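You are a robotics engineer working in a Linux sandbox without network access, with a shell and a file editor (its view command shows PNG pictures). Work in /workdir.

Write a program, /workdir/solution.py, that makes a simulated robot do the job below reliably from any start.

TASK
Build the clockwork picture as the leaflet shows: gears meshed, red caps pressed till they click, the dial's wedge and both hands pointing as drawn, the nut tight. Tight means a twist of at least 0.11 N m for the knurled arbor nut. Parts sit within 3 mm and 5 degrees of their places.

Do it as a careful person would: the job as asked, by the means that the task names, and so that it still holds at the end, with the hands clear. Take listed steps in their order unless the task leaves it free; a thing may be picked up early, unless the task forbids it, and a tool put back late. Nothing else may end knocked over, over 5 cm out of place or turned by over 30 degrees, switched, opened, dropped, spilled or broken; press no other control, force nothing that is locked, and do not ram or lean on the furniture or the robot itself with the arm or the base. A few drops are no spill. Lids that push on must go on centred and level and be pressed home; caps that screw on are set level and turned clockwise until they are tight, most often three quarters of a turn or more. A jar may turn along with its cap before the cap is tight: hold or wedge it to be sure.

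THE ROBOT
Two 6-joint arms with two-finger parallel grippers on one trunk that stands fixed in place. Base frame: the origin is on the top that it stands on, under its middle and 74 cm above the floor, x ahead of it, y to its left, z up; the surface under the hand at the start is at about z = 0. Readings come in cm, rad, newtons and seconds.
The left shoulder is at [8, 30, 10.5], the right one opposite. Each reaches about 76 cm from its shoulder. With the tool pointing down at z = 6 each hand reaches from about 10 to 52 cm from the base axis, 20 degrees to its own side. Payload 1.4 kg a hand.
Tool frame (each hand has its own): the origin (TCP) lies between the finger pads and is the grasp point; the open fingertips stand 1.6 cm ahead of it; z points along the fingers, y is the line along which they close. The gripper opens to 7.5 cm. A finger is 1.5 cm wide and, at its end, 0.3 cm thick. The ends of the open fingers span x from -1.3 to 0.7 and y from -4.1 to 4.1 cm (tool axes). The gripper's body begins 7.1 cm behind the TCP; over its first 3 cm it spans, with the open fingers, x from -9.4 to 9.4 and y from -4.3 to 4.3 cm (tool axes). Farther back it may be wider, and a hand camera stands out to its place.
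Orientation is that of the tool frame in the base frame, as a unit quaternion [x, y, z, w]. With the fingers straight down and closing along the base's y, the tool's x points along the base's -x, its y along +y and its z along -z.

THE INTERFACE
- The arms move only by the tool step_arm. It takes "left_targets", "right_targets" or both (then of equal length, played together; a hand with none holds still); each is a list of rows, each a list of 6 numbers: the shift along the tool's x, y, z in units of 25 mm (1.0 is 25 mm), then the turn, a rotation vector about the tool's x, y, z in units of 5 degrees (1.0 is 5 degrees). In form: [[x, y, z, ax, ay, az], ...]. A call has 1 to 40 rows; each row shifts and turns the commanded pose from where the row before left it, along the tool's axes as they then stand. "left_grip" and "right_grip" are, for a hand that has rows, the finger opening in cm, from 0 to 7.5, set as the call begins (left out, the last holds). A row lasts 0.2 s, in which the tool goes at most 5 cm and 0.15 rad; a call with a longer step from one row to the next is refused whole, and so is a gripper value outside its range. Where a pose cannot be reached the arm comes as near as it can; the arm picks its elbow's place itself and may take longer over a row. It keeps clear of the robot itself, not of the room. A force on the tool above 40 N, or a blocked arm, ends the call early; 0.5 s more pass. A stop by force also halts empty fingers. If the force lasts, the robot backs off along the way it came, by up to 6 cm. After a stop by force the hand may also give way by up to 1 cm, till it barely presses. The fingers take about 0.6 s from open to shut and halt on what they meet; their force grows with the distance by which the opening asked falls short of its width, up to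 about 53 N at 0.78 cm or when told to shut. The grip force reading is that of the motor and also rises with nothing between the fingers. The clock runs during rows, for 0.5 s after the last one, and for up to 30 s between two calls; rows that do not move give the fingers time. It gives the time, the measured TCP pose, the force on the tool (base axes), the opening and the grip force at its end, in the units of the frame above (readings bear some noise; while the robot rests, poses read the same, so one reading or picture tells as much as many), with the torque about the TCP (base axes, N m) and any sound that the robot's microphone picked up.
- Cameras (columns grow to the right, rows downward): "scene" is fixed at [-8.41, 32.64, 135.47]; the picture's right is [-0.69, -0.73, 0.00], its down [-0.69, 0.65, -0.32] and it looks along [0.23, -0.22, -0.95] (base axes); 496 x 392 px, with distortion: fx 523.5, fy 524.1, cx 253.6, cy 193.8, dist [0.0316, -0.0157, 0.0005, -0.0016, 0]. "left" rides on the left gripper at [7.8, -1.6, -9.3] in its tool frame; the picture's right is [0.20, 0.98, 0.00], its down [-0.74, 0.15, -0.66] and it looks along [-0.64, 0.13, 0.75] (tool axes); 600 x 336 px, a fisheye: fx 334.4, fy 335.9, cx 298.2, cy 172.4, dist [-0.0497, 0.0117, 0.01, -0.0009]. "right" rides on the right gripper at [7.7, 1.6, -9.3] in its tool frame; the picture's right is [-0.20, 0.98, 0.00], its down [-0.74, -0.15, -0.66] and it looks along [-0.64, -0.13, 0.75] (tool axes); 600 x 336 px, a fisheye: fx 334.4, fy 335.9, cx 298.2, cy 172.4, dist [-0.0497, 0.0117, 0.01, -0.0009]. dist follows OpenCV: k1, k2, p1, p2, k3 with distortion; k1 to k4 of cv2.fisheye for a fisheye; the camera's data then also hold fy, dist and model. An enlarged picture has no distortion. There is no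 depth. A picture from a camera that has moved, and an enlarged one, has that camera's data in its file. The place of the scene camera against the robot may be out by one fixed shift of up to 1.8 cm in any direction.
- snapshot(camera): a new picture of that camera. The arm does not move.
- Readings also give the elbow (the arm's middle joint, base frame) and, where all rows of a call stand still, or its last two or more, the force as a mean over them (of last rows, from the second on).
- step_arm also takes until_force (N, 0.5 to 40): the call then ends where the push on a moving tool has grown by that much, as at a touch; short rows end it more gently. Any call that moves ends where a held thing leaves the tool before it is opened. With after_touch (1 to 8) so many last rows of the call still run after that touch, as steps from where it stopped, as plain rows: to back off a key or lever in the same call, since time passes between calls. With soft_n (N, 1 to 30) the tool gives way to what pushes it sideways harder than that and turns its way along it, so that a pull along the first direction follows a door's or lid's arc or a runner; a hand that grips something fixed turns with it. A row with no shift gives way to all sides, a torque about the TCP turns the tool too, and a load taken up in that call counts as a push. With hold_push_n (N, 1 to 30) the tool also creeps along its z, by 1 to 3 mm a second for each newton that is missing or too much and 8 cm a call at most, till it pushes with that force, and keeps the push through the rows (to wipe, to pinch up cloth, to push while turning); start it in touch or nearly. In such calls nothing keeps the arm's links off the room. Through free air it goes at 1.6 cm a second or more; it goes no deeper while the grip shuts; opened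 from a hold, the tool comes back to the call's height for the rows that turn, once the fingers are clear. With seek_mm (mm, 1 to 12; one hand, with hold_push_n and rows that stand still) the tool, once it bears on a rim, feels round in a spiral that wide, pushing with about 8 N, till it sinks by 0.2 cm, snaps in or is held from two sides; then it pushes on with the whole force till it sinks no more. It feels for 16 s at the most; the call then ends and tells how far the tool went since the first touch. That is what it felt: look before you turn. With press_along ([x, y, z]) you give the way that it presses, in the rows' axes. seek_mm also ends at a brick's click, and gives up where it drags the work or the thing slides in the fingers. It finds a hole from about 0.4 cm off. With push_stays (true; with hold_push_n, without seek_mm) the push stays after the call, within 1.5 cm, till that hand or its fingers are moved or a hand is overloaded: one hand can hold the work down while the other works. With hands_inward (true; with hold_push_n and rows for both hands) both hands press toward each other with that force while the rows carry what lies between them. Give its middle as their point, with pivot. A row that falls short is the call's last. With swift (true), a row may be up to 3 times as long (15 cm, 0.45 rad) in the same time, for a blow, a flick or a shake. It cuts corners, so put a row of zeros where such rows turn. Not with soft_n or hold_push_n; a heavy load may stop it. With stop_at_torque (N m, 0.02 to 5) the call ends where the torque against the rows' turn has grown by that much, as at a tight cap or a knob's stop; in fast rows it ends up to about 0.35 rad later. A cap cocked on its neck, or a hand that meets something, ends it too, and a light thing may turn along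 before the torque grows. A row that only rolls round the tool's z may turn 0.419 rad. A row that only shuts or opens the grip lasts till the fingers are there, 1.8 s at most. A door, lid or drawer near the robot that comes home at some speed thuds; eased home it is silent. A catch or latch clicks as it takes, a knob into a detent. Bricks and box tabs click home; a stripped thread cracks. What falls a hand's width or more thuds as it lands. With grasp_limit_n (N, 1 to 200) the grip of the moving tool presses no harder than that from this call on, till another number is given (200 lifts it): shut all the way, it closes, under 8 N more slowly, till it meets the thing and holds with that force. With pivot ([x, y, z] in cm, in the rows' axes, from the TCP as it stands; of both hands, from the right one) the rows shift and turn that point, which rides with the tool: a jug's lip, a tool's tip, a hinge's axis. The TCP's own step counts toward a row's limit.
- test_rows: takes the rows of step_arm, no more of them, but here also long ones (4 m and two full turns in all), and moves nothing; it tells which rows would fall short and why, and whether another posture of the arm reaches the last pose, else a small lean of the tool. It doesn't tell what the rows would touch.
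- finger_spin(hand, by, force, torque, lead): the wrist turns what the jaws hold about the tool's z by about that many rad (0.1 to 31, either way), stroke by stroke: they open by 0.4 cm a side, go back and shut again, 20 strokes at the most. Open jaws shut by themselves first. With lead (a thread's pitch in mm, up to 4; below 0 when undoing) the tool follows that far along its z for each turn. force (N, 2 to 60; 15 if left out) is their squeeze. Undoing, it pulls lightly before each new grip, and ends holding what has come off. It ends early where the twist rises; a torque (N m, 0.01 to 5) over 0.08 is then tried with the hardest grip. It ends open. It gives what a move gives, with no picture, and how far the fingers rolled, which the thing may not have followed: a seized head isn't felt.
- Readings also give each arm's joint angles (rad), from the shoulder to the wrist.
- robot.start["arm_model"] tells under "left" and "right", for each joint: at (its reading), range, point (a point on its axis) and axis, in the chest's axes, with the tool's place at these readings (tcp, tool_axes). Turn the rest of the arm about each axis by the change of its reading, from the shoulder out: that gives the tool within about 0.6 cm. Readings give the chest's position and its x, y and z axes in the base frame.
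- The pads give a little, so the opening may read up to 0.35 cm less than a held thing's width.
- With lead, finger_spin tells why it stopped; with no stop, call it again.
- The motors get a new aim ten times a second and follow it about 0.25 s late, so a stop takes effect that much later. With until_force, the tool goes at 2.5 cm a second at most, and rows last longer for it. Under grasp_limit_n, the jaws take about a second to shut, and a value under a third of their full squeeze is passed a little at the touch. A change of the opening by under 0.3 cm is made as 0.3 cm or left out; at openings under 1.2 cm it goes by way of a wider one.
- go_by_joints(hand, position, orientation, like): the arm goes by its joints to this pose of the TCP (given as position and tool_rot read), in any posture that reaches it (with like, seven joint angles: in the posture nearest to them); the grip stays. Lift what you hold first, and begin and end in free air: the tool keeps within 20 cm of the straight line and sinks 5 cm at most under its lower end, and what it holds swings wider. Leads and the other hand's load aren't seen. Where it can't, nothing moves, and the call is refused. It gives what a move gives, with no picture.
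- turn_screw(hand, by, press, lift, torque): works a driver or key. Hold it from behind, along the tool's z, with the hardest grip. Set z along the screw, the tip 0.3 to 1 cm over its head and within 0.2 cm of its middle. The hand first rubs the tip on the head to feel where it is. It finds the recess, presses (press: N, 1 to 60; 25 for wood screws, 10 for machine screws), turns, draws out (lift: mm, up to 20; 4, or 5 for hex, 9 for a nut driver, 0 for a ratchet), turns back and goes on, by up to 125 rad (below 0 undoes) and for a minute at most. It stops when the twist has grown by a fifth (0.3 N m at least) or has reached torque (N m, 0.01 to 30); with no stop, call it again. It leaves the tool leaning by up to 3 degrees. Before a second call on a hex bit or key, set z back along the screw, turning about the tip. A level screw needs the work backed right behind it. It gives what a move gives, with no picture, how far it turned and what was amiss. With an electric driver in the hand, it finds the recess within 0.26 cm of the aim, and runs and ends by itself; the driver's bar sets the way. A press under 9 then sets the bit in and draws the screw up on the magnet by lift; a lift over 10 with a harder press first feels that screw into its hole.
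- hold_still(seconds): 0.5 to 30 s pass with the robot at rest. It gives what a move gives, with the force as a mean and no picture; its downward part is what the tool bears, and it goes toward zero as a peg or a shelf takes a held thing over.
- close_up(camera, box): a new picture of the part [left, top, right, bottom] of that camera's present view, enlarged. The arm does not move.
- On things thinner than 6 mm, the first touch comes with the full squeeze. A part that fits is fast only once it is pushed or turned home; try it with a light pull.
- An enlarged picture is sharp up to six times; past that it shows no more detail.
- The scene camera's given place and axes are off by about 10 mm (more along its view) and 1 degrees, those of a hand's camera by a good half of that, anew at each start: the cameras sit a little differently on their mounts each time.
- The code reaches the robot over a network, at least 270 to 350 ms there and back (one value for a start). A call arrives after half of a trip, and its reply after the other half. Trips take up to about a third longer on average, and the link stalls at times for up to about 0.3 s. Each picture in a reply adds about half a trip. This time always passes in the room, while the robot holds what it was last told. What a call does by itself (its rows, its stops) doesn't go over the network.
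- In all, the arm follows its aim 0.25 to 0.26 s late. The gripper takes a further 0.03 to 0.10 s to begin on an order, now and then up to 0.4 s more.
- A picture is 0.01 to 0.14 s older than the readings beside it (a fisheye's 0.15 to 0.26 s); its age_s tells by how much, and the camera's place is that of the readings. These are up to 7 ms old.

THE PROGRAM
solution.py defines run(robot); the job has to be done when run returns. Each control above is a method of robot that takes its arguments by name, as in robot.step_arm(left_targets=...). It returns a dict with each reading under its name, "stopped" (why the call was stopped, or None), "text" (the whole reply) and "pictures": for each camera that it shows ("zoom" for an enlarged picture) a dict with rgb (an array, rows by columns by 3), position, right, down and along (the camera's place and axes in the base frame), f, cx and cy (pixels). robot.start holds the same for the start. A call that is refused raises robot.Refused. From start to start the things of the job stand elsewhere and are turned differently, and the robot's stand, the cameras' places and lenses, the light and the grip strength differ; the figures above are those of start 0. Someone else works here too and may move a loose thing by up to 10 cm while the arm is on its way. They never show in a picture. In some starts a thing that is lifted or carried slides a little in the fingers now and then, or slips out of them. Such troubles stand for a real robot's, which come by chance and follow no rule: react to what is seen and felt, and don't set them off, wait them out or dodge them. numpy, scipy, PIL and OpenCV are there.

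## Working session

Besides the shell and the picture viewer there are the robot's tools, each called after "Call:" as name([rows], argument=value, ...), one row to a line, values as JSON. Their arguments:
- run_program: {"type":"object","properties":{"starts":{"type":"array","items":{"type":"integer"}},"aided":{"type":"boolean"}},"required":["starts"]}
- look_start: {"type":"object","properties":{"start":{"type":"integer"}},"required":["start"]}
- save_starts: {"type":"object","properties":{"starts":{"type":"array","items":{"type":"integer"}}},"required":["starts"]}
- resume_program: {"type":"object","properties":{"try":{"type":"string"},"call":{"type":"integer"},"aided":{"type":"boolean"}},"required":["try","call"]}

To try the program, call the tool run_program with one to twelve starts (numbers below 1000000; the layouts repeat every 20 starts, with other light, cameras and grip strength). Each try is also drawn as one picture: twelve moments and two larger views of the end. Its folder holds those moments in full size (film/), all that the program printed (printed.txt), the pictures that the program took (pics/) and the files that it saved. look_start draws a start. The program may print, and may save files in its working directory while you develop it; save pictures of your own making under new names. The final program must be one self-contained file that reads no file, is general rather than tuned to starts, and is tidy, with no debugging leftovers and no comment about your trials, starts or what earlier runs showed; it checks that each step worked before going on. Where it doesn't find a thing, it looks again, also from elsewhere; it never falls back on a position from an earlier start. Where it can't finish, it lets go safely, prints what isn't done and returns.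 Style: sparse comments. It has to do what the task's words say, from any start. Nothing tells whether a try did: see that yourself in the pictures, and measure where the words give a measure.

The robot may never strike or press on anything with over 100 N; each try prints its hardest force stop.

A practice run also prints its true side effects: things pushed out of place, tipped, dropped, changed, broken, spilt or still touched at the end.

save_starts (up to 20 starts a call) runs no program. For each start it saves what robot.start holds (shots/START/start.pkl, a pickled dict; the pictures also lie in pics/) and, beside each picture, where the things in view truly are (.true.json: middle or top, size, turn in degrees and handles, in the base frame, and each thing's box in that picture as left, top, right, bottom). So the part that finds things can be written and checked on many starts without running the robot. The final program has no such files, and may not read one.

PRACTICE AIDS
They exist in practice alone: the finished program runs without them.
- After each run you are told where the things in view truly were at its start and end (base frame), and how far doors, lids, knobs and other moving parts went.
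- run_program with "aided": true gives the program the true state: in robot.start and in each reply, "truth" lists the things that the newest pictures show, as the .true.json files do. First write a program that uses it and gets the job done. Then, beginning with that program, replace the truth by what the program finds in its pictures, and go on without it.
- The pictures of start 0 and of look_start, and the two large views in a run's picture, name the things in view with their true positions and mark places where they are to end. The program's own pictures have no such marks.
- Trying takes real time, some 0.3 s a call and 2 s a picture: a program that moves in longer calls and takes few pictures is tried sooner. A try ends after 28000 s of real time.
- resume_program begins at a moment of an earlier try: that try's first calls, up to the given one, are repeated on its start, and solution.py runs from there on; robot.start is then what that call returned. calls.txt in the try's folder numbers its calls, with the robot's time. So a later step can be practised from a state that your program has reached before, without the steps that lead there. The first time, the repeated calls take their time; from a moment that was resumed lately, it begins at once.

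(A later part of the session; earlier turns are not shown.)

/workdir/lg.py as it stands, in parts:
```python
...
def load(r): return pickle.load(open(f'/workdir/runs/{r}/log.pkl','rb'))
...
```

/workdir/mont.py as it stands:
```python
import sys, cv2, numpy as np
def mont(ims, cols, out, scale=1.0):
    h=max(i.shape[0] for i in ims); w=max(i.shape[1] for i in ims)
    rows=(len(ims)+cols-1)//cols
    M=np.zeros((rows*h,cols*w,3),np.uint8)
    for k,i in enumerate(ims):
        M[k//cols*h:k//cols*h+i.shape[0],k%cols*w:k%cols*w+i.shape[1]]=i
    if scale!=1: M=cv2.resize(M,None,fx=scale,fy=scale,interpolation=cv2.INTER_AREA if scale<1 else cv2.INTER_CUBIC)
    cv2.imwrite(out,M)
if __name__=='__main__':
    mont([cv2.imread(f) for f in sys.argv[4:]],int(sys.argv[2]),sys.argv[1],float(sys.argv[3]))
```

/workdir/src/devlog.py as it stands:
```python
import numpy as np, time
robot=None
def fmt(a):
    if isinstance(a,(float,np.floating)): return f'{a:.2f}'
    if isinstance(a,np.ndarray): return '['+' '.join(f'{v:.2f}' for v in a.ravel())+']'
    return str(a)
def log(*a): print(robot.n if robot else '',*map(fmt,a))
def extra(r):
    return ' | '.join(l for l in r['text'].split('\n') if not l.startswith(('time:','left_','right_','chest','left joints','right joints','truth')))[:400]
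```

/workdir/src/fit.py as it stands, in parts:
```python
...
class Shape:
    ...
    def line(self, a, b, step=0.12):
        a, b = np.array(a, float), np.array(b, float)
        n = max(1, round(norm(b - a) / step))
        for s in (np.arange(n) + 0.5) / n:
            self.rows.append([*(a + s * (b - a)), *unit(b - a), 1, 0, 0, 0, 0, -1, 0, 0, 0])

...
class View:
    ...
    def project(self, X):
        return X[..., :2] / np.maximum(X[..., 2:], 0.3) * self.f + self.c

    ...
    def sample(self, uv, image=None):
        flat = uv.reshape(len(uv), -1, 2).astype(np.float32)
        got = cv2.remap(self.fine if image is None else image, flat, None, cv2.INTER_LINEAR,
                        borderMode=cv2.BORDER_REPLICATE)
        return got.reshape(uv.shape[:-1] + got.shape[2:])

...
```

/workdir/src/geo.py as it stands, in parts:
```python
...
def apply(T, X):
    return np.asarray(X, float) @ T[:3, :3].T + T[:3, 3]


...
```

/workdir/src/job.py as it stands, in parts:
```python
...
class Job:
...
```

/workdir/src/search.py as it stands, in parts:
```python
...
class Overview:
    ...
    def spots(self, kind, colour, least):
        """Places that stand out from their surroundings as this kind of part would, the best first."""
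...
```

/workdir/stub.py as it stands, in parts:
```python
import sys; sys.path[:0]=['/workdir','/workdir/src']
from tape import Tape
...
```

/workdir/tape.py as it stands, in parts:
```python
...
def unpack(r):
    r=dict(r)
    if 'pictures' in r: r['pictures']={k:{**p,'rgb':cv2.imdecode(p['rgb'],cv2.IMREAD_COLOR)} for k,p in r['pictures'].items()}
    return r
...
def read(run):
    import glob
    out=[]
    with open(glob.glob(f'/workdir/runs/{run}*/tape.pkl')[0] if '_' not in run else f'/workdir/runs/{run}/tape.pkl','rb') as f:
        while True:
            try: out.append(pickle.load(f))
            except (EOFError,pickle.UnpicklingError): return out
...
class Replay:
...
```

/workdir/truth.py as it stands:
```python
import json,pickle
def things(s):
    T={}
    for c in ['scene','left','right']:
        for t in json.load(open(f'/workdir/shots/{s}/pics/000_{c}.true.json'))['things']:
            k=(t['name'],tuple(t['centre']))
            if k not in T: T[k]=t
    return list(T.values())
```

```bash
cd /workdir/runs && for s in 1 3; do grep -v 'scan' 010_start$s/log.txt | sed -n '1,52p' | cut -c1-330; echo; done; cat 010_start1/printed.txt | head; sed -n '332,465p' 010_start1/log.txt | grep -v 'scan.* 0\.[0-4]' | cut -c1-150 | tail -30
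```

```text
1    step right 9 [25.28 -40.51 13.01] F [0.78 -0.84 0.72] 7.49  
2    step left 12 [22.99 12.93 15.93] F [0.95 -0.92 0.81] 7.49  
3 fingers 0.83 [-0.46 0.38 -0.24]
4    step left 4 [22.86 12.99 15.95] F [0.82 -0.41 0.31] 0.00  
5 slate 0.69 618.94
5 learn left [0.48 -0.42 -0.16] [1.71 1.93 0.03] -> [0.00 -0.00 0.04] [0.13 0.16 -0.00] [0.00 0.47 0.41 1.48 -0.14 -0.02] [24.93 14.29] 174.32
6    step left 11 [32.30 17.83 12.02] F [-0.76 0.04 0.04] 0.00  
7 slate 0.69 625.09
7 learn left [-0.34 0.28 0.17] [-0.14 0.46 -0.34] -> [-0.14 0.12 0.10] [-0.12 0.28 -0.26] [-0.04 0.31 0.45 1.74 -0.24 -0.85] [25.03 14.28] 173.62
8    step left 15 [18.66 6.22 11.95] F [1.05 -1.59 0.57] 0.00  
9 slate 0.69 624.29
9 learn left [0.58 -0.10 -0.13] [0.73 -0.35 0.07] -> [0.24 -0.02 -0.09] [0.42 -0.22 -0.03] [0.07 -0.02 0.91 1.78 0.05 -1.91] [24.78 14.52] 172.35
10    step left 11 [22.12 6.98 13.92] F [-0.24 -0.50 -0.61] 0.00  
12    step left 7 [30.95 17.42 14.14] F [-0.70 0.45 -0.87] 0.00  
14    step left 7 [33.75 30.43 13.81] F [1.25 0.53 0.22] 0.00  
16    step left 7 [30.60 43.64 14.04] F [0.39 0.64 0.02] 0.00  
18    step left 7 [21.08 53.43 14.01] F [-0.02 1.13 0.19] 0.00  
20    step left 21 [25.37 40.43 12.99] F [0.41 0.20 0.39] 0.00  
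21    step right 14 [22.77 -13.11 15.91] F [-1.21 -0.76 -0.86] 7.49  
22 fingers 0.81 [0.90 0.01 0.57]
23    step right 4 [22.78 -13.16 15.87] F [0.25 0.09 0.21] 0.00  
24 slate 0.63 566.24
24 learn right [-0.92 -0.61 -0.01] [2.35 -3.42 -0.07] -> [-0.01 -0.01 -0.18] [0.19 -0.34 0.04] [0.16 -0.50 -0.41 -2.80 0.64 -0.14] [26.43 14.14] 173.25
25    step right 11 [32.25 -17.76 12.10] F [0.80 0.19 0.47] 0.00  
26 slate 0.00 0
27    step right 15 [18.83 -6.16 12.06] F [0.77 1.42 0.20] 0.00  
28 slate 0.71 581.84
28 learn right [-0.24 -0.34 -0.33] [-0.27 -0.53 -0.13] -> [-0.08 -0.14 -0.15] [-0.09 -0.29 -0.13] [0.09 -0.27 -0.28 -3.13 0.94 0.59] [27.00 14.29] 172.45
29    step right 11 [15.23 -9.92 16.01] F [-0.50 0.50 0.00] 0.00  
30 slate 0.64 332.44
30 learn right [-0.13 -0.19 -0.19] [0.08 -0.21 -0.20] -> [-0.08 -0.09 -0.13] [0.05 -0.15 -0.14] [0.10 -0.30 -0.14 -3.30 0.98 1.05] [27.21 14.34] 172.05
31    step right 18 [21.97 -7.21 14.01] F [-0.30 -0.13 -0.20] 0.00  
39    step right 7 [30.95 -17.26 13.95] F [-0.30 -0.34 -0.42] 0.00  
44    step right 7 [34.04 -30.43 13.94] F [-0.91 -0.03 -0.84] 0.00  
49    step right 7 [30.48 -43.61 13.88] F [-1.05 0.45 -0.23] 0.00  
52    step right 7 [22.48 -50.60 14.27] F [0.50 1.00 -1.00] 0.00 stopped in row 6 (right hand): the arm was blocked (forearm on something outside); the commanded pose is now the measured one the right forearm leant on something, up to 49 N | hardest press of base, trunk or arm so far: 39 N | stops so far: 1 | stopped in row 6 (r
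55 ===== brass gear
56    step right 21 [25.63 -41.05 12.65] F [0.48 -0.34 -0.11] 0.00  the right forearm leant on something, up to 5 N | hardest press of base, trunk or arm so far: 39 N | stops so far: 1
57    step left 14 [26.44 10.82 13.95] F [-1.11 0.52 -1.10] 0.00  hardest press of base, trunk or arm so far: 39 N | stops so far: 1
59    step left 7 [32.97 22.90 13.96] F [0.52 -0.14 -0.83] 0.00  hardest press of base, trunk or arm so far: 39 N | stops so far: 1
61    step left 7 [33.05 36.39 13.96] F [0.20 0.35 -0.34] 0.00  hardest press of base, trunk or arm so far: 39 N | stops so far: 1
62 choose brass gear [(60, 'l', False), (0, 'l', True)]
63    step left 16 [36.59 48.81 6.88] F [0.50 0.30 0.40] 3.50  hardest press of base, trunk or arm so far: 39 N | stops so far: 1
64 look brass gear 0.80 392.30 [36.81 48.79 1.15] [0.32 -0.23 0.04] 1.70
64 choose brass gear [(61, 'l', False), (1, 'l', True)]
65    step left 4 [36.87 48.78 4.43] F [-1.30 -0.10 -0.10] 3.50  hardest press of base, trunk or arm so far: 39 N | stops so far: 1
66 look brass gear 0.79 359.55 [36.92 48.58 1.12] [0.11 -0.21 -0.03] 1.61
67    step left 6 [36.98 48.59 2.68] F [-0.70 -0.20 1.10] 3.50  hardest press of base, trunk or arm so far: 39 N | stops so far: 1
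67 grasp miss [-0.05 0.02 0.02] 0.31
68    step left 4 [36.96 48.60 2.68] F [0.61 0.12 1.81] 1.68  hardest press of base, trunk or arm so far: 39 N | stops so far: 1
69    step left 4 [37.14 48.60 4.08] F [0.30 -0.50 -2.10] 1.68  hardest press of base, trunk or arm so far: 39 N | stops so far: 1
70 load brass gear 0.81 310.31 [0.03 0.00 2.34] d [-0.01 0.00 -0.02] [-0.06 -0.05 0.11] axis [0.22 -0.06]

1    step right 9 [25.25 -40.52 13.02] F [1.04 -1.02 0.37] 7.50  
2    step left 12 [22.97 12.97 16.01] F [0.96 -0.97 0.60] 7.50  
3 fingers 0.82 [-0.54 -0.16 -0.16]
4    step left 4 [22.96 13.10 15.98] F [0.96 -1.14 0.59] 0.00  
5 slate 0.82 740.12
5 learn left [-0.25 -0.04 -0.12] [0.17 -1.01 0.00] -> [-0.00 0.00 -0.04] [0.02 -0.13 -0.00] [0.03 0.05 0.05 -0.61 0.72 0.01] [24.61 14.47] -88.58
6    step left 11 [32.22 17.68 12.01] F [0.86 -0.44 0.72] 0.00  
7 slate 0.80 720.19
7 learn left [0.01 -0.07 0.03] [-0.28 0.49 -0.13] -> [-0.00 -0.01 0.02] [-0.15 0.26 -0.06] [0.04 -0.01 0.08 -0.47 0.49 0.05] [24.50 14.49] -88.47
8    step left 15 [18.75 6.34 11.98] F [0.72 -0.38 -0.01] 0.00  
9 slate 0.82 735.68
9 learn left [0.10 0.16 -0.16] [0.35 -0.63 0.28] -> [0.05 0.09 -0.10] [0.20 -0.44 0.19] [0.02 -0.17 0.37 -0.59 0.73 0.23] [24.45 14.53] -88.36
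10    step left 11 [21.96 6.90 14.07] F [0.13 -0.24 -0.15] 0.00  
12    step left 7 [30.81 17.52 13.97] F [1.08 -0.38 0.25] 0.00  
14    step left 7 [33.97 30.49 13.91] F [-1.30 -0.06 -0.71] 0.00  
16    step left 7 [30.64 43.47 14.04] F [-0.54 -0.03 -0.79] 0.00  
18    step left 7 [21.19 53.48 14.05] F [-0.28 -0.14 -0.30] 0.00  
20    step left 21 [25.23 40.44 12.86] F [1.06 0.67 0.71] 0.00  
21    step right 14 [23.16 -13.04 16.00] F [-0.64 -0.44 -0.56] 7.50  
22 fingers 0.85 [0.79 0.73 -0.68]
23    step right 4 [23.17 -13.06 16.04] F [-0.26 -0.17 -0.15] 0.00  
24 slate 0.79 709.64
24 learn right [0.24 0.09 -0.00] [-0.37 0.95 0.00] -> [0.00 0.00 0.03] [-0.02 0.10 -0.00] [-0.05 0.11 0.10 0.64 -0.36 0.04] [22.01 14.64] -83.81
25    step right 11 [32.15 -17.85 11.99] F [-0.09 -0.12 0.22] 0.00  
26 slate 0.78 344.13
26 learn right [0.24 0.50 0.05] [0.21 0.77 0.03] -> [0.09 0.17 0.03] [0.09 0.39 -0.09] [-0.03 -0.08 0.23 0.95 -0.67 0.94] [22.14 14.46] -84.82
27    step right 15 [18.61 -6.16 11.93] F [0.98 1.11 0.60] 0.00  
28 slate 0.85 642.45
28 learn right [-0.33 -0.49 -0.17] [-0.63 -0.46 -0.28] -> [-0.13 -0.21 -0.09] [-0.42 -0.34 -0.26] [0.10 -0.10 0.42 0.90 -0.47 2.22] [22.69 14.70] -85.96
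29    step right 11 [22.12 -7.08 13.96] F [0.24 0.04 -0.79] 0.00  
38    step right 7 [30.92 -17.41 14.02] F [-0.89 -0.53 -0.59] 0.00  
42    step right 7 [34.01 -30.41 13.93] F [-0.01 -0.03 -0.15] 0.00  
45    step right 7 [30.39 -43.67 13.93] F [-0.15 -0.90 0.07] 0.00  
47    step right 7 [28.09 -46.16 14.10] F [0.60 0.70 1.30] 0.00 stopped in row 4 (right hand): the arm was blocked; the commanded pose is now the measured one the right forearm leant on something, up to 28 N | stops so far: 1 | stopped in row 4 (right hand): the arm was blocked; the commanded pose is now the measured one
48 ===== brass gear
49    step right 18 [25.41 -40.81 12.87] F [-0.11 0.03 0.06] 0.00  the right forearm leant on something, up to 6 N | stops so far: 1
50    step left 14 [26.36 10.83 13.98] F [-1.40 0.06 -0.69] 0.00  stops so far: 1
52    step left 7 [33.01 22.88 13.98] F [0.72 -0.18 -0.16] 0.00  stops so far: 1
54    step left 7 [33.13 36.37 14.08] F [0.99 0.52 0.92] 0.00  stops so far: 1
56    step left 7 [27.16 48.26 13.85] F [-0.09 0.75 0.09] 0.00  stops so far: 1
57 choose brass gear [(61, 'l', False), (2, 'l', True)]
58    step left 13 [31.03 52.86 7.07] F [0.10 -0.80 2.00] 3.50  stops so far: 1
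59 look brass gear 0.83 410.09 [30.92 52.99 1.34] [0.02 0.04 0.03] 1.23
59 choose brass gear [(61, 'l', False), (2, 'l', True)]
60    step left 4 [31.04 52.91 4.61] F [-0.40 -0.30 0.60] 3.50  stops so far: 1
61 look brass gear 0.81 372.86 [30.93 52.99 1.36] [0.01 0.00 0.02] 1.33
62    step left 5 [30.95 52.97 2.95] F [0.00 -0.10 0.30] 3.50  stops so far: 1
62 grasp miss [0.00 0.01 -0.01] 0.20
63    step left 4 [30.91 53.01 2.96] F [0.39 0.16 0.80] 1.66  stops so far: 1
64    step left 4 [31.00 53.02 4.35] F [0.20 -0.40 -1.60] 1.66  stops so far: 1
65 load brass gear 0.84 315.99 [-0.02 -0.00 2.38] d [-0.02 -0.00 -0.01] [-0.12 -0.09 -0.27] axis [-0.05 -0.12]
66    step left 19 [20.81 23.68 7.59] F [1.40 0.10 -1.20] 1.66  stops so far: 1

250    step left 7 [7.40 57.85 13.95] F [-0.21 1.39 0.99] 0.00  hardest press of base, trunk or arm so far: 39 N | stops so far: 2
252    step left 12 [25.30 40.58 13.04] F [0.85 0.42 0.80] 0.00  hardest press of base, trunk or arm so far: 39 N | stops so far: 2
253    step right 25 [31.45 -18.00 13.90] F [-0.49 0.20 -0.25] 0.00  hardest press of base, trunk or arm so far: 39 N | stops so far: 2
255    step right 7 [34.07 -31.51 13.96] F [0.21 -0.26 -0.28] 0.00  hardest press of base, trunk or arm so far: 39 N | stops so far: 2
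257    step right 7 [29.98 -44.53 14.03] F [-0.69 -0.38 -0.15] 0.00  hardest press of base, trunk or arm so far: 39 N | stops so far: 2
259    step right 7 [20.39 -54.01 13.96] F [-0.94 0.89 -0.65] 0.00  hardest press of base, trunk or arm so far: 39 N | stops so far: 2
261    step right 7 [15.68 -55.28 14.13] F [1.00 -1.20 1.10] 0.00 stopped in row 4 (right hand): the arm was blocked (forearm on something outside); t
262 SETBACK no loose black gear was found
263    step right 11 [25.30 -40.75 12.87] F [1.11 -0.77 0.43] 0.00  hardest press of base, trunk or arm so far: 39 N | stops so far: 3
264    step left 14 [26.55 10.79 13.96] F [-0.40 -0.38 -0.51] 0.00  hardest press of base, trunk or arm so far: 39 N | stops so far: 3
266    step left 7 [32.95 22.94 14.06] F [1.19 0.40 0.33] 0.00  hardest press of base, trunk or arm so far: 39 N | stops so far: 3
268    step left 7 [33.19 36.30 13.98] F [1.24 0.39 0.87] 0.00  hardest press of base, trunk or arm so far: 39 N | stops so far: 3
269 scan black gear [8.67 31.31 1.20] 0.52 36.74 [10.39 30.17 0.50] 40.54
269 scan black gear [9.04 33.43 1.20] 0.50 75.27 [10.75 31.73 0.81] 40.80
270    step left 7 [27.03 48.34 13.86] F [0.87 1.27 0.75] 0.00  hardest press of base, trunk or arm so far: 39 N | stops so far: 3
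272    step left 7 [15.98 56.14 14.00] F [-0.73 0.20 -0.23] 0.00  hardest press of base, trunk or arm so far: 39 N | stops so far: 3
274    step left 23 [25.40 40.47 13.11] F [1.22 0.49 0.64] 0.00  hardest press of base, trunk or arm so far: 39 N | stops so far: 3
275    step right 14 [26.73 -10.79 13.83] F [-1.13 -0.21 -0.59] 0.00  hardest press of base, trunk or arm so far: 39 N | stops so far: 3
277    step right 7 [33.11 -23.05 13.91] F [1.52 -0.10 0.39] 0.00  hardest press of base, trunk or arm so far: 39 N | stops so far: 3
279    step right 7 [33.30 -36.19 14.06] F [-1.14 0.11 -0.50] 0.00  hardest press of base, trunk or arm so far: 39 N | stops so far: 3
280 scan black gear [10.70 -31.42 1.20] 0.57 104.80 [11.34 -32.12 -0.07] 41.46
280 choose black gear [(1067, 'r', False)]
280 SETBACK the black gear is out of reach
280 choose black gear [(1067, 'r', False)]
280 SETBACK the black gear is out of reach
280 choose black gear [(1067, 'r', False)]
280 SETBACK the black gear is out of reach
280 choose black gear [(1067, 'r', False)]
280 SETBACK the black gear is out of reach
280 FAILED black gear
```

```bash
cd /workdir && python - <<'E'
import cv2
from mont import mont
from truth import things
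ims=[cv2.imread(f'shots/{s}/pics/000_scene.png') for s in (1,3,0,2,4,5)]
mont(ims,3,'v/a.png',1.1)
names={}
for s in range(20):
    for t in things(s):
        if not any(k in t['name'] for k in ('gear','cap','hand','dial','arbor','slate','board')):
            names.setdefault(t['name'],[]).append((s,t['centre'],t.get('size')))
for k,v in names.items(): print(k,v[:20])
E
ls runs/010_start3/film | head -20
```

```text
clockwork leaflet [(3, [49.7, 16.3, 13.3], [42.0, 19.3, 26.5]), (6, [48.6, -7.1, 13.3], [42.0, 19.3, 26.5])]
napkin [(7, [30.0, -40.3, 2.0], None), (14, [30.0, -40.3, 2.0], None)]
00_0s.png
01_27s.png
02_53s.png
03_80s.png
04_109s.png
05_129s.png
06_165s.png
07_200s.png
08_266s.png
09_330s.png
10_395s.png
11_464s.png
```

View /workdir/v/a.png

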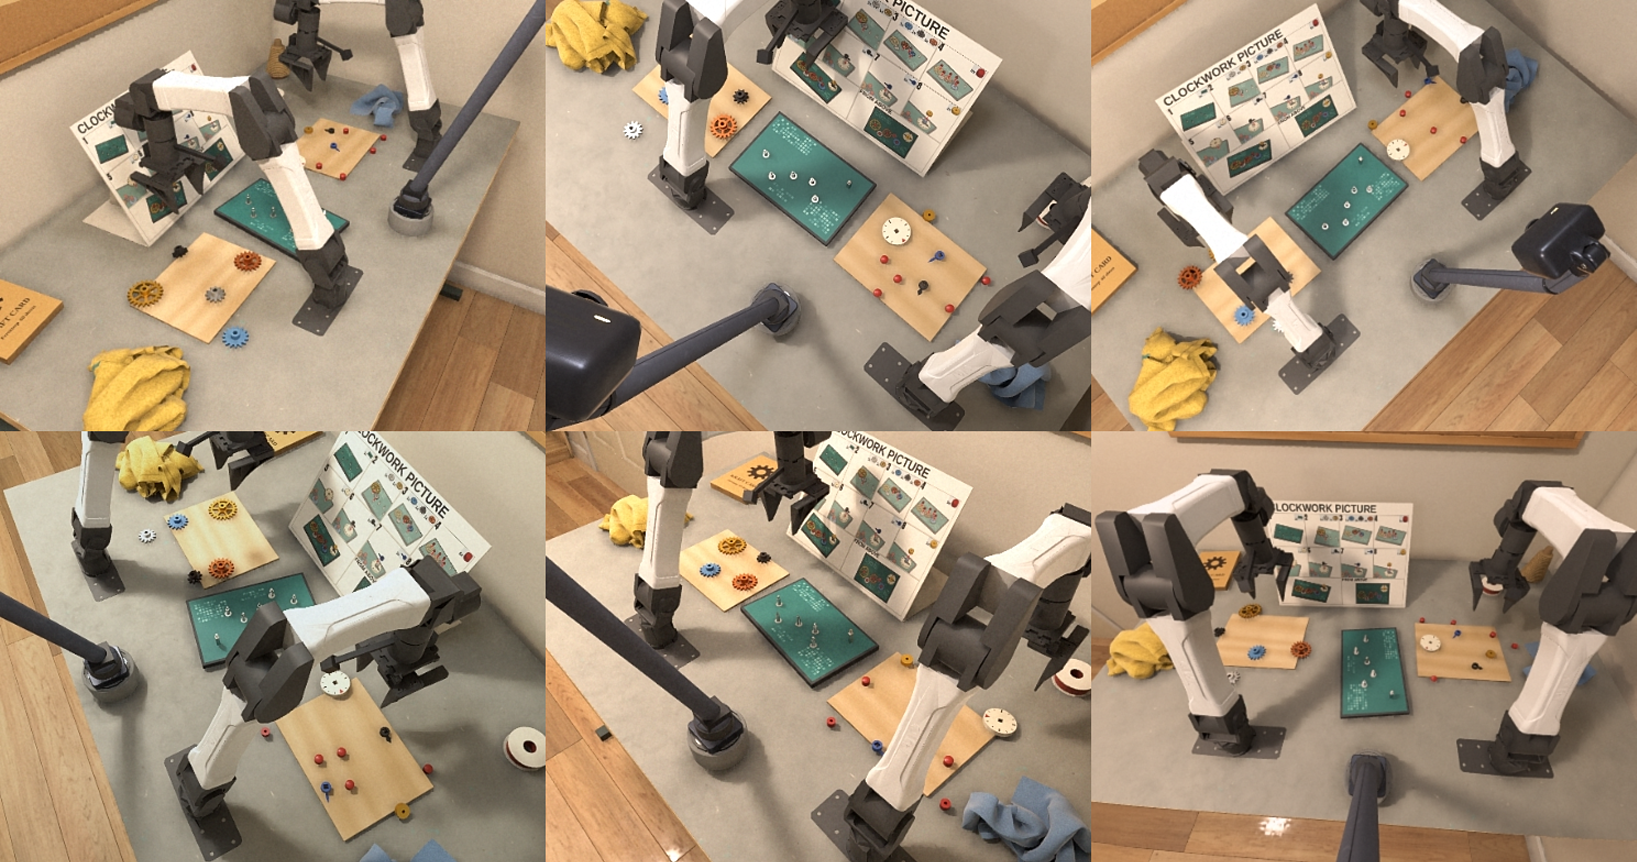

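```bash
cd /workdir && cat > a_wall.py <<'E'
import cv2,pickle,numpy as np,json
from mont import mont
from truth import things
ims=[]
for s in range(20):
    st=pickle.load(open(f'shots/{s}/start.pkl','rb'))
    out=None
    xs=np.arange(85,-20,-0.5); ys=np.arange(90,-90,-0.5)
    G=np.stack(np.broadcast_arrays(xs[:,None],ys[None],0.),-1)
    p=st['pictures']['scene']
    P=(G-p['position'])@np.c_[p['right'],p['down'],p['along']]
    uv=(P[...,:2]/P[...,2:]*p['f']+[p['cx'],p['cy']]).astype(np.float32)
    im=cv2.remap(p['rgb'][...,::-1].copy(),uv,None,cv2.INTER_LINEAR)
    for y in (-50,-60,-70,70): cv2.line(im,(int((90-y)*2),150),(int((90-y)*2),209),(0,255,255),1)
    cv2.putText(im,str(s),(5,20),0,.7,(0,0,255),2)
    ims.append(im)
    T=things(s)
    parts=[t for t in T if any(k in t['name'] for k in ('gear wheel','cap','hand','dial','arbor')) and 'board' not in t['name']]
    c=np.array([t['centre'] for t in parts])
    print(s,[(t['name'][:5],t['centre'][:2]) for t in T if 'board' in t['name'] or 'napkin' in t['name'] or 'slate' in t['name']],len(c),c.min(0)[:2],c.max(0)[:2])
mont(ims,4,'v/a.png')
E
python a_wall.py
```

```text
0 [('paint', [29.1, 0.2]), ('gear ', [29.5, 29.5]), ('clock', [29.5, -29.5])] 13 [ 17.  -41.8] [40.3 40.7]
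1 [('paint', [26.1, 14.4]), ('gear ', [29.5, 39.5])] 14 [ 16.6 -30.7] [39.5 48.3]
2 [('paint', [31.5, -0.6]), ('gear ', [34.5, 24.5])] 14 [ 19.3 -48.3] [44.4 33.3]
3 [('paint', [24.2, 14.4])] 14 [  8.4 -28.2] [34.9 52.7]
4 [('paint', [29.6, 10.4]), ('gear ', [29.5, 39.5])] 14 [ 16.4 -33.8] [38.7 45.7]
5 [('paint', [26.6, 0.8]), ('clock', [34.5, -24.5])] 14 [ 21.4 -40.8] [45.5 47.7]
6 [('paint', [21.5, 5.0])] 14 [ 13.1 -33.8] [34.6 47. ]
7 [('paint', [34.8, 16.2]), ('napki', [30.0, -40.3])] 14 [ 21.5 -27.9] [45.9 56.8]
8 [('paint', [34.5, 5.0]), ('gear ', [34.5, 34.5])] 14 [ 23.8 -38.3] [45.3 43. ]
9 [('paint', [31.5, 6.5]), ('gear ', [34.5, 34.5])] 14 [ 12.6 -37.8] [44.6 46.5]
10 [('paint', [31.4, 12.8]), ('gear ', [34.6, 40.0])] 14 [ 13.1 -32.5] [47.1 47.3]
11 [('paint', [34.5, 5.0]), ('clock', [34.8, -26.8])] 14 [ 16.6 -37.2] [43.2 48.2]
12 [('paint', [34.2, 6.2]), ('gear ', [35.6, 34.7])] 14 [ 16.8 -37.9] [46. 47.]
13 [('paint', [32.2, 1.7]), ('gear ', [34.5, 34.5])] 14 [ 22.3 -36.5] [45.2 45.5]
14 [('paint', [35.0, 16.3]), ('napki', [30.0, -40.3])] 14 [ 12.6 -24.1] [45.4 54.9]
15 [('paint', [35.3, 6.7]), ('gear ', [34.5, 34.5])] 14 [ 16.4 -34.5] [43.7 46. ]
16 [('paint', [29.5, 0.0]), ('clock', [30.2, -29.6])] 14 [ 15.8 -40.2] [41.8 37. ]
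17 [('paint', [31.3, 9.5]), ('gear ', [30.1, 39.6])] 14 [  8.3 -33.3] [39.4 49.5]
18 [('paint', [30.8, 10.4]), ('gear ', [29.5, 39.5])] 14 [ 17.  -33.2] [39.7 49.8]
19 [('paint', [26.1, 4.7]), ('gear ', [29.5, 39.5]), ('clock', [29.5, -19.5])] 13 [ 12.9 -30.3] [41.8 46.7]
```

View /workdir/v/a.png

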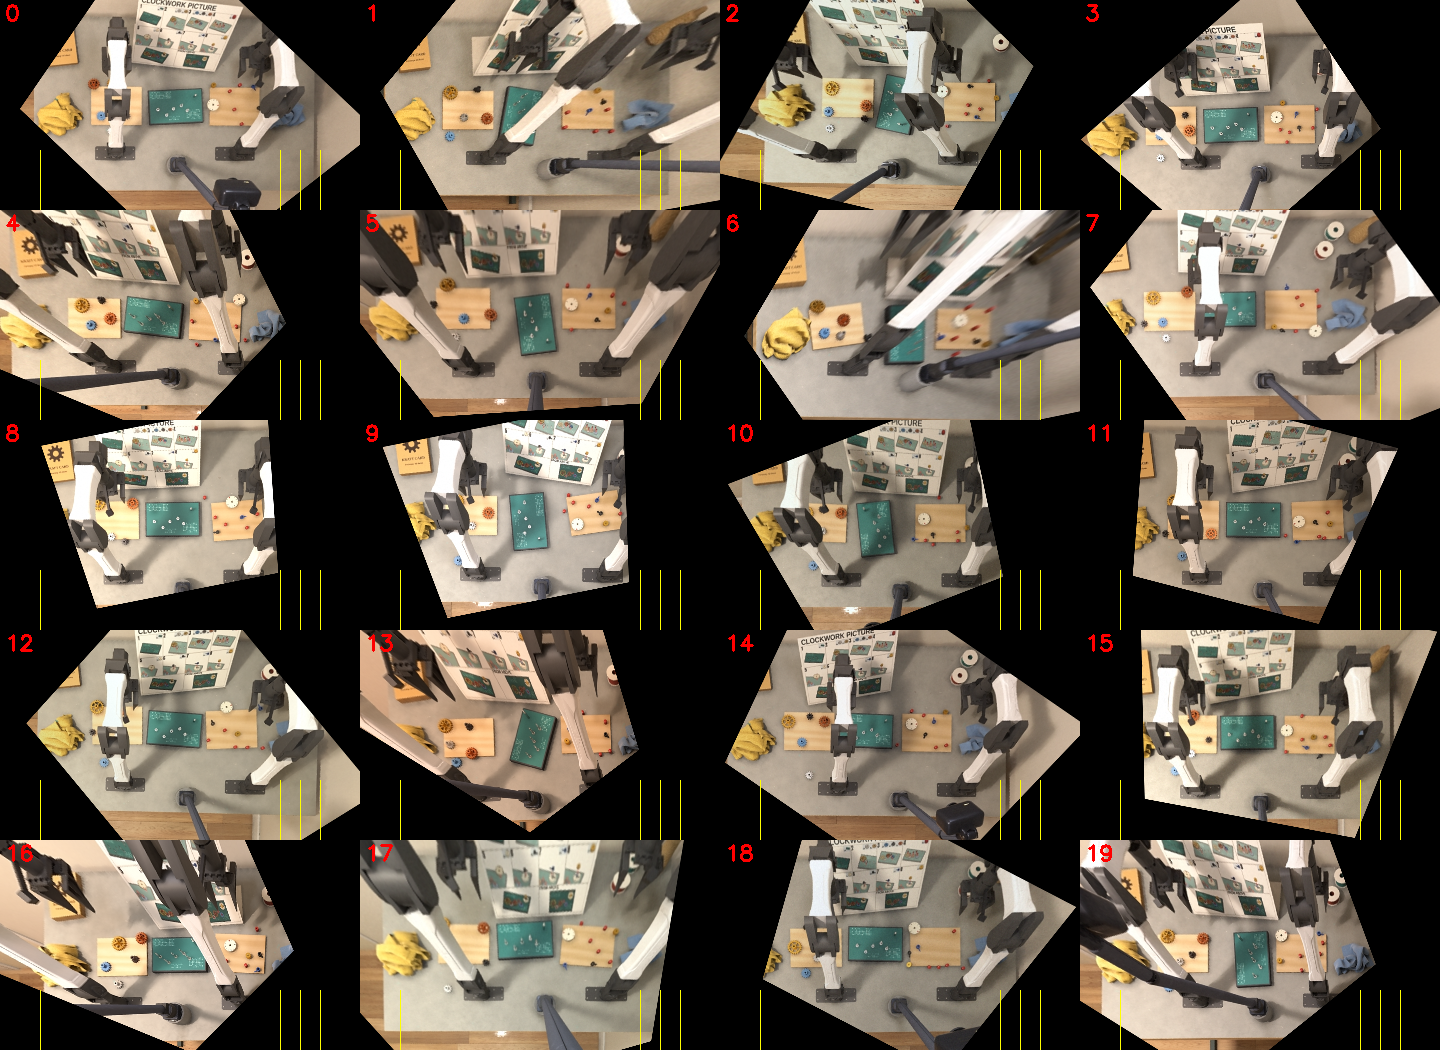

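```bash
cd /workdir && sed -n '14,36p' runs/010_start1/log.txt | cut -c1-150; python mont.py v/a.png 3 0.85 runs/010_start1/pics/013_zoom.png runs/010_start1/pics/015_zoom.png runs/010_start1/pics/017_zoom.png runs/010_start1/pics/201_zoom.png runs/010_start1/pics/223_zoom.png runs/010_start3/pics/015_zoom.png
```

```text
11 scan silver gear [33.62 -5.02 1.20] 0.19 50.10 [33.00 -6.02 -0.21] 24.34
11 scan silver gear [11.87 23.23 1.20] 0.27 78.82 [13.20 21.60 1.72] 18.41
11 scan silver gear [19.12 26.23 1.20] 0.32 92.73 [18.94 25.09 -0.49] 26.89
11 scan copper gear [22.87 29.61 1.20] 0.54 223.63 [23.19 30.77 -0.06] 0.92
12    step left 7 [30.95 17.42 14.14] F [-0.70 0.45 -0.87] 0.00  
13 scan silver gear [23.76 41.25 1.20] 0.52 150.49 [23.67 41.84 0.11] 1.58
13 scan silver gear [54.14 24.75 1.20] 0.31 89.10 [50.41 23.65 1.25] 6.19
14    step left 7 [33.75 30.43 13.81] F [1.25 0.53 0.22] 0.00  
15 scan silver gear [8.83 32.54 1.20] 0.48 77.31 [8.58 31.14 -0.89] 41.60
15 scan silver gear [24.58 32.41 1.20] 0.39 125.63 [23.85 30.91 -0.23] 10.03
15 scan black gear [38.20 35.29 1.20] 0.53 135.58 [38.11 36.10 -0.20] 18.53
15 scan blue gear [15.70 46.91 1.20] 0.49 167.10 [14.93 47.83 -0.15] 1.17
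16    step left 7 [30.60 43.64 14.04] F [0.39 0.64 0.02] 0.00  
17 scan brass gear [29.58 65.22 1.20] 0.22 104.07 [30.18 64.78 -1.74] 26.15
17 scan black gear [28.08 60.34 1.20] 0.23 56.75 [29.56 61.26 0.17] 17.88
18    step left 7 [21.08 53.43 14.01] F [-0.02 1.13 0.19] 0.00  
19 scan silver gear [17.99 45.37 1.20] 0.21 61.39 [18.75 47.33 3.54] 19.39
19 scan silver gear [4.74 34.12 1.20] 0.23 65.75 [3.86 33.98 -0.62] 11.41
19 scan silver gear [18.49 51.75 1.20] 0.20 63.06 [16.49 50.44 -0.87] 14.11
19 scan black gear [19.49 59.87 1.20] 0.34 95.54 [20.03 60.96 0.67] 18.02
19 scan blue gear [15.99 48.87 1.20] 0.65 237.61 [15.57 48.80 -0.03] 1.59
20    step left 21 [25.37 40.43 12.99] F [0.41 0.20 0.39] 0.00  
21    step right 14 [22.77 -13.11 15.91] F [-1.21 -0.76 -0.86] 7.49  [ WARN:0@0.019] global loadsave.cpp:275 findDecoder imread_('runs/010_start1/pics/013_zoom.png'): can't open/read file: check file path/integrity
[ WARN:0@0.019] global loadsave.cpp:275 findDecoder imread_('runs/010_start1/pics/015_zoom.png'): can't open/read file: check file path/integrity
[ WARN:0@0.038] global loadsave.cpp:275 findDecoder imread_('runs/010_start1/pics/201_zoom.png'): can't open/read file: check file path/integrity
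[ WARN:0@0.038] global loadsave.cpp:275 findDecoder imread_('runs/010_start1/pics/223_zoom.png'): can't open/read file: check file path/integrity
[ WARN:0@0.038] global loadsave.cpp:275 findDecoder imread_('runs/010_start3/pics/015_zoom.png'): can't open/read file: check file path/integrity
Traceback (most recent call last):
  File "/workdir/mont.py", line 11, in <module>
    mont([cv2.imread(f) for f in sys.argv[4:]],int(sys.argv[2]),sys.argv[1],float(sys.argv[3]))
    ~~~~^^^^^^^^^^^^^^^^^^^^^^^^^^^^^^^^^^^^^^^^^^^^^^^^^^^^^^^^^^^^^^^^^^^^^^^^^^^^^^^^^^^^^^^
  File "/workdir/mont.py", line 3, in mont
    h=max(i.shape[0] for i in ims); w=max(i.shape[1] for i in ims)
  File "/workdir/mont.py", line 3, in <genexpr>
    h=max(i.shape[0] for i in ims); w=max(i.shape[1] for i in ims)
          ^^^^^^^
AttributeError: 'NoneType' object has no attribute 'shape'
```

```bash
cd /workdir && ls runs/010_start1/pics | head -20; du -sh runs/010_*; df -h . | tail -1; cat > pics.py <<'E'
import sys; sys.path[:0]=['/workdir','/workdir/src']
from tape import *
from mont import mont
ims=[];cache={}
for a in sys.argv[3:]:
    run,ns=a.split(':')
    if run not in cache: cache={run:read(run)}
    for n in ns.split(','):
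        r=unpack(cache[run][int(n)][2]); im=r['pictures']['zoom']['rgb'][...,::-1].copy()
        cv2.putText(im,run+':'+n,(5,20),0,.6,(0,0,255),2); ims.append(im)
mont(ims,int(sys.argv[1]),'v/a.png',float(sys.argv[2]))
E
python pics.py 3 0.85 010_start1:13,15,17,201,223 010_start3:15
```

```text
000_left.json
000_left.png
000_right.json
000_right.png
000_scene.json
000_scene.png
004_zoom.json
004_zoom.png
006_zoom.json
006_zoom.png
009_zoom.json
009_zoom.png
011_zoom.json
011_zoom.png
014_zoom.json
014_zoom.png
017_zoom.json
017_zoom.png
019_zoom.json
019_zoom.png
166M	runs/010_start0
130M	runs/010_start1
119M	runs/010_start3
/dev/vda        252G  2.3G   79G   3% /
```

View /workdir/v/a.png

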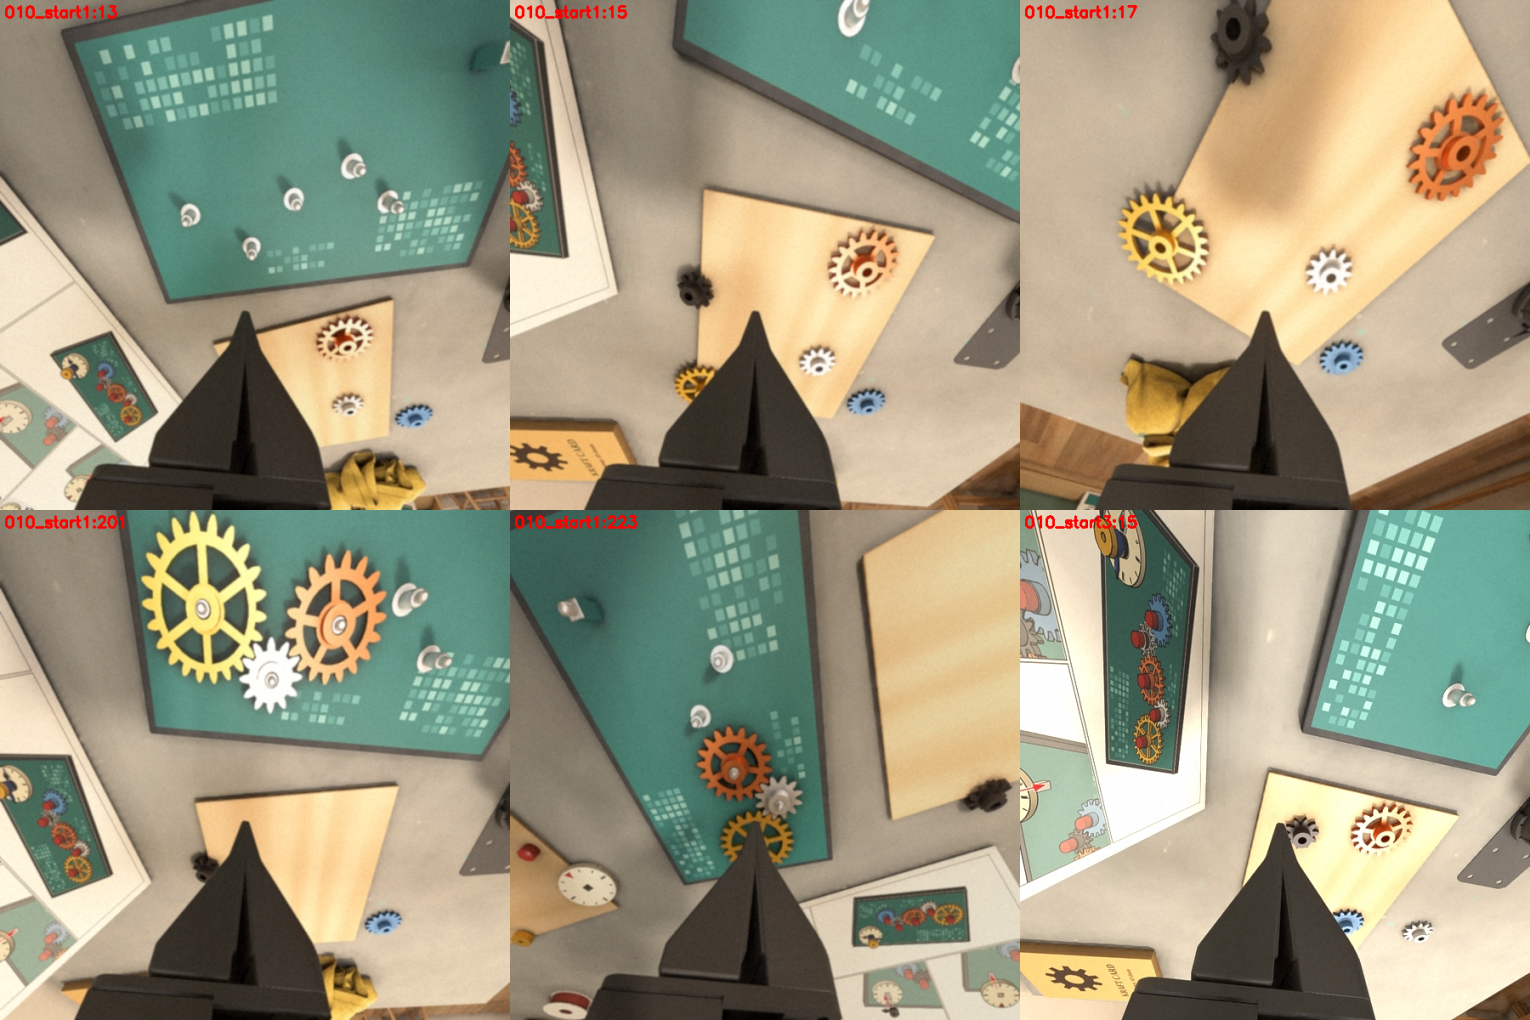

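```bash
cd /workdir && cat > a_cue.py <<'E'
import sys; sys.path[:0]=['/workdir','/workdir/src']
from tape import *
import devlog, search, bench
from job import *
from mont import mont
import io,contextlib
run,n,kind=sys.argv[1],int(sys.argv[2]),sys.argv[3]
keep=[]
class O(Overview):
    def __init__(s,*a): super().__init__(*a); keep.append(s)
bench.Overview=O
with contextlib.redirect_stdout(io.StringIO()):
    try: Job(Replay(run,n)).run()
    except Done: pass
o=keep[-1]; K=[k for k in KINDS if k.name.startswith(kind)][0]
for l in (.1,.2,.3,.4): print(l,np.round(o.spots(K,K.colour,l),1).tolist())
rgb=o.view.sample(o.view.project(apply(inv(o.eye),o.grid)),o.view.rgb)[...,::-1]*o.seen[...,None]
mont([rgb.astype(np.uint8)]+[cv2.cvtColor((m*255).astype(np.uint8),cv2.COLOR_GRAY2BGR) for m in (o.cue[K.colour],o.near*1.0)],3,'v/a.png')
E
python a_cue.py 010_start1 17 brass
```

```text
0.1 [[29.6, 65.2, 1.2], [36.8, 48.5, 1.2]]
0.2 [[29.6, 65.2, 1.2]]
0.3 [[29.6, 65.2, 1.2]]
0.4 [[29.6, 65.2, 1.2]]
```

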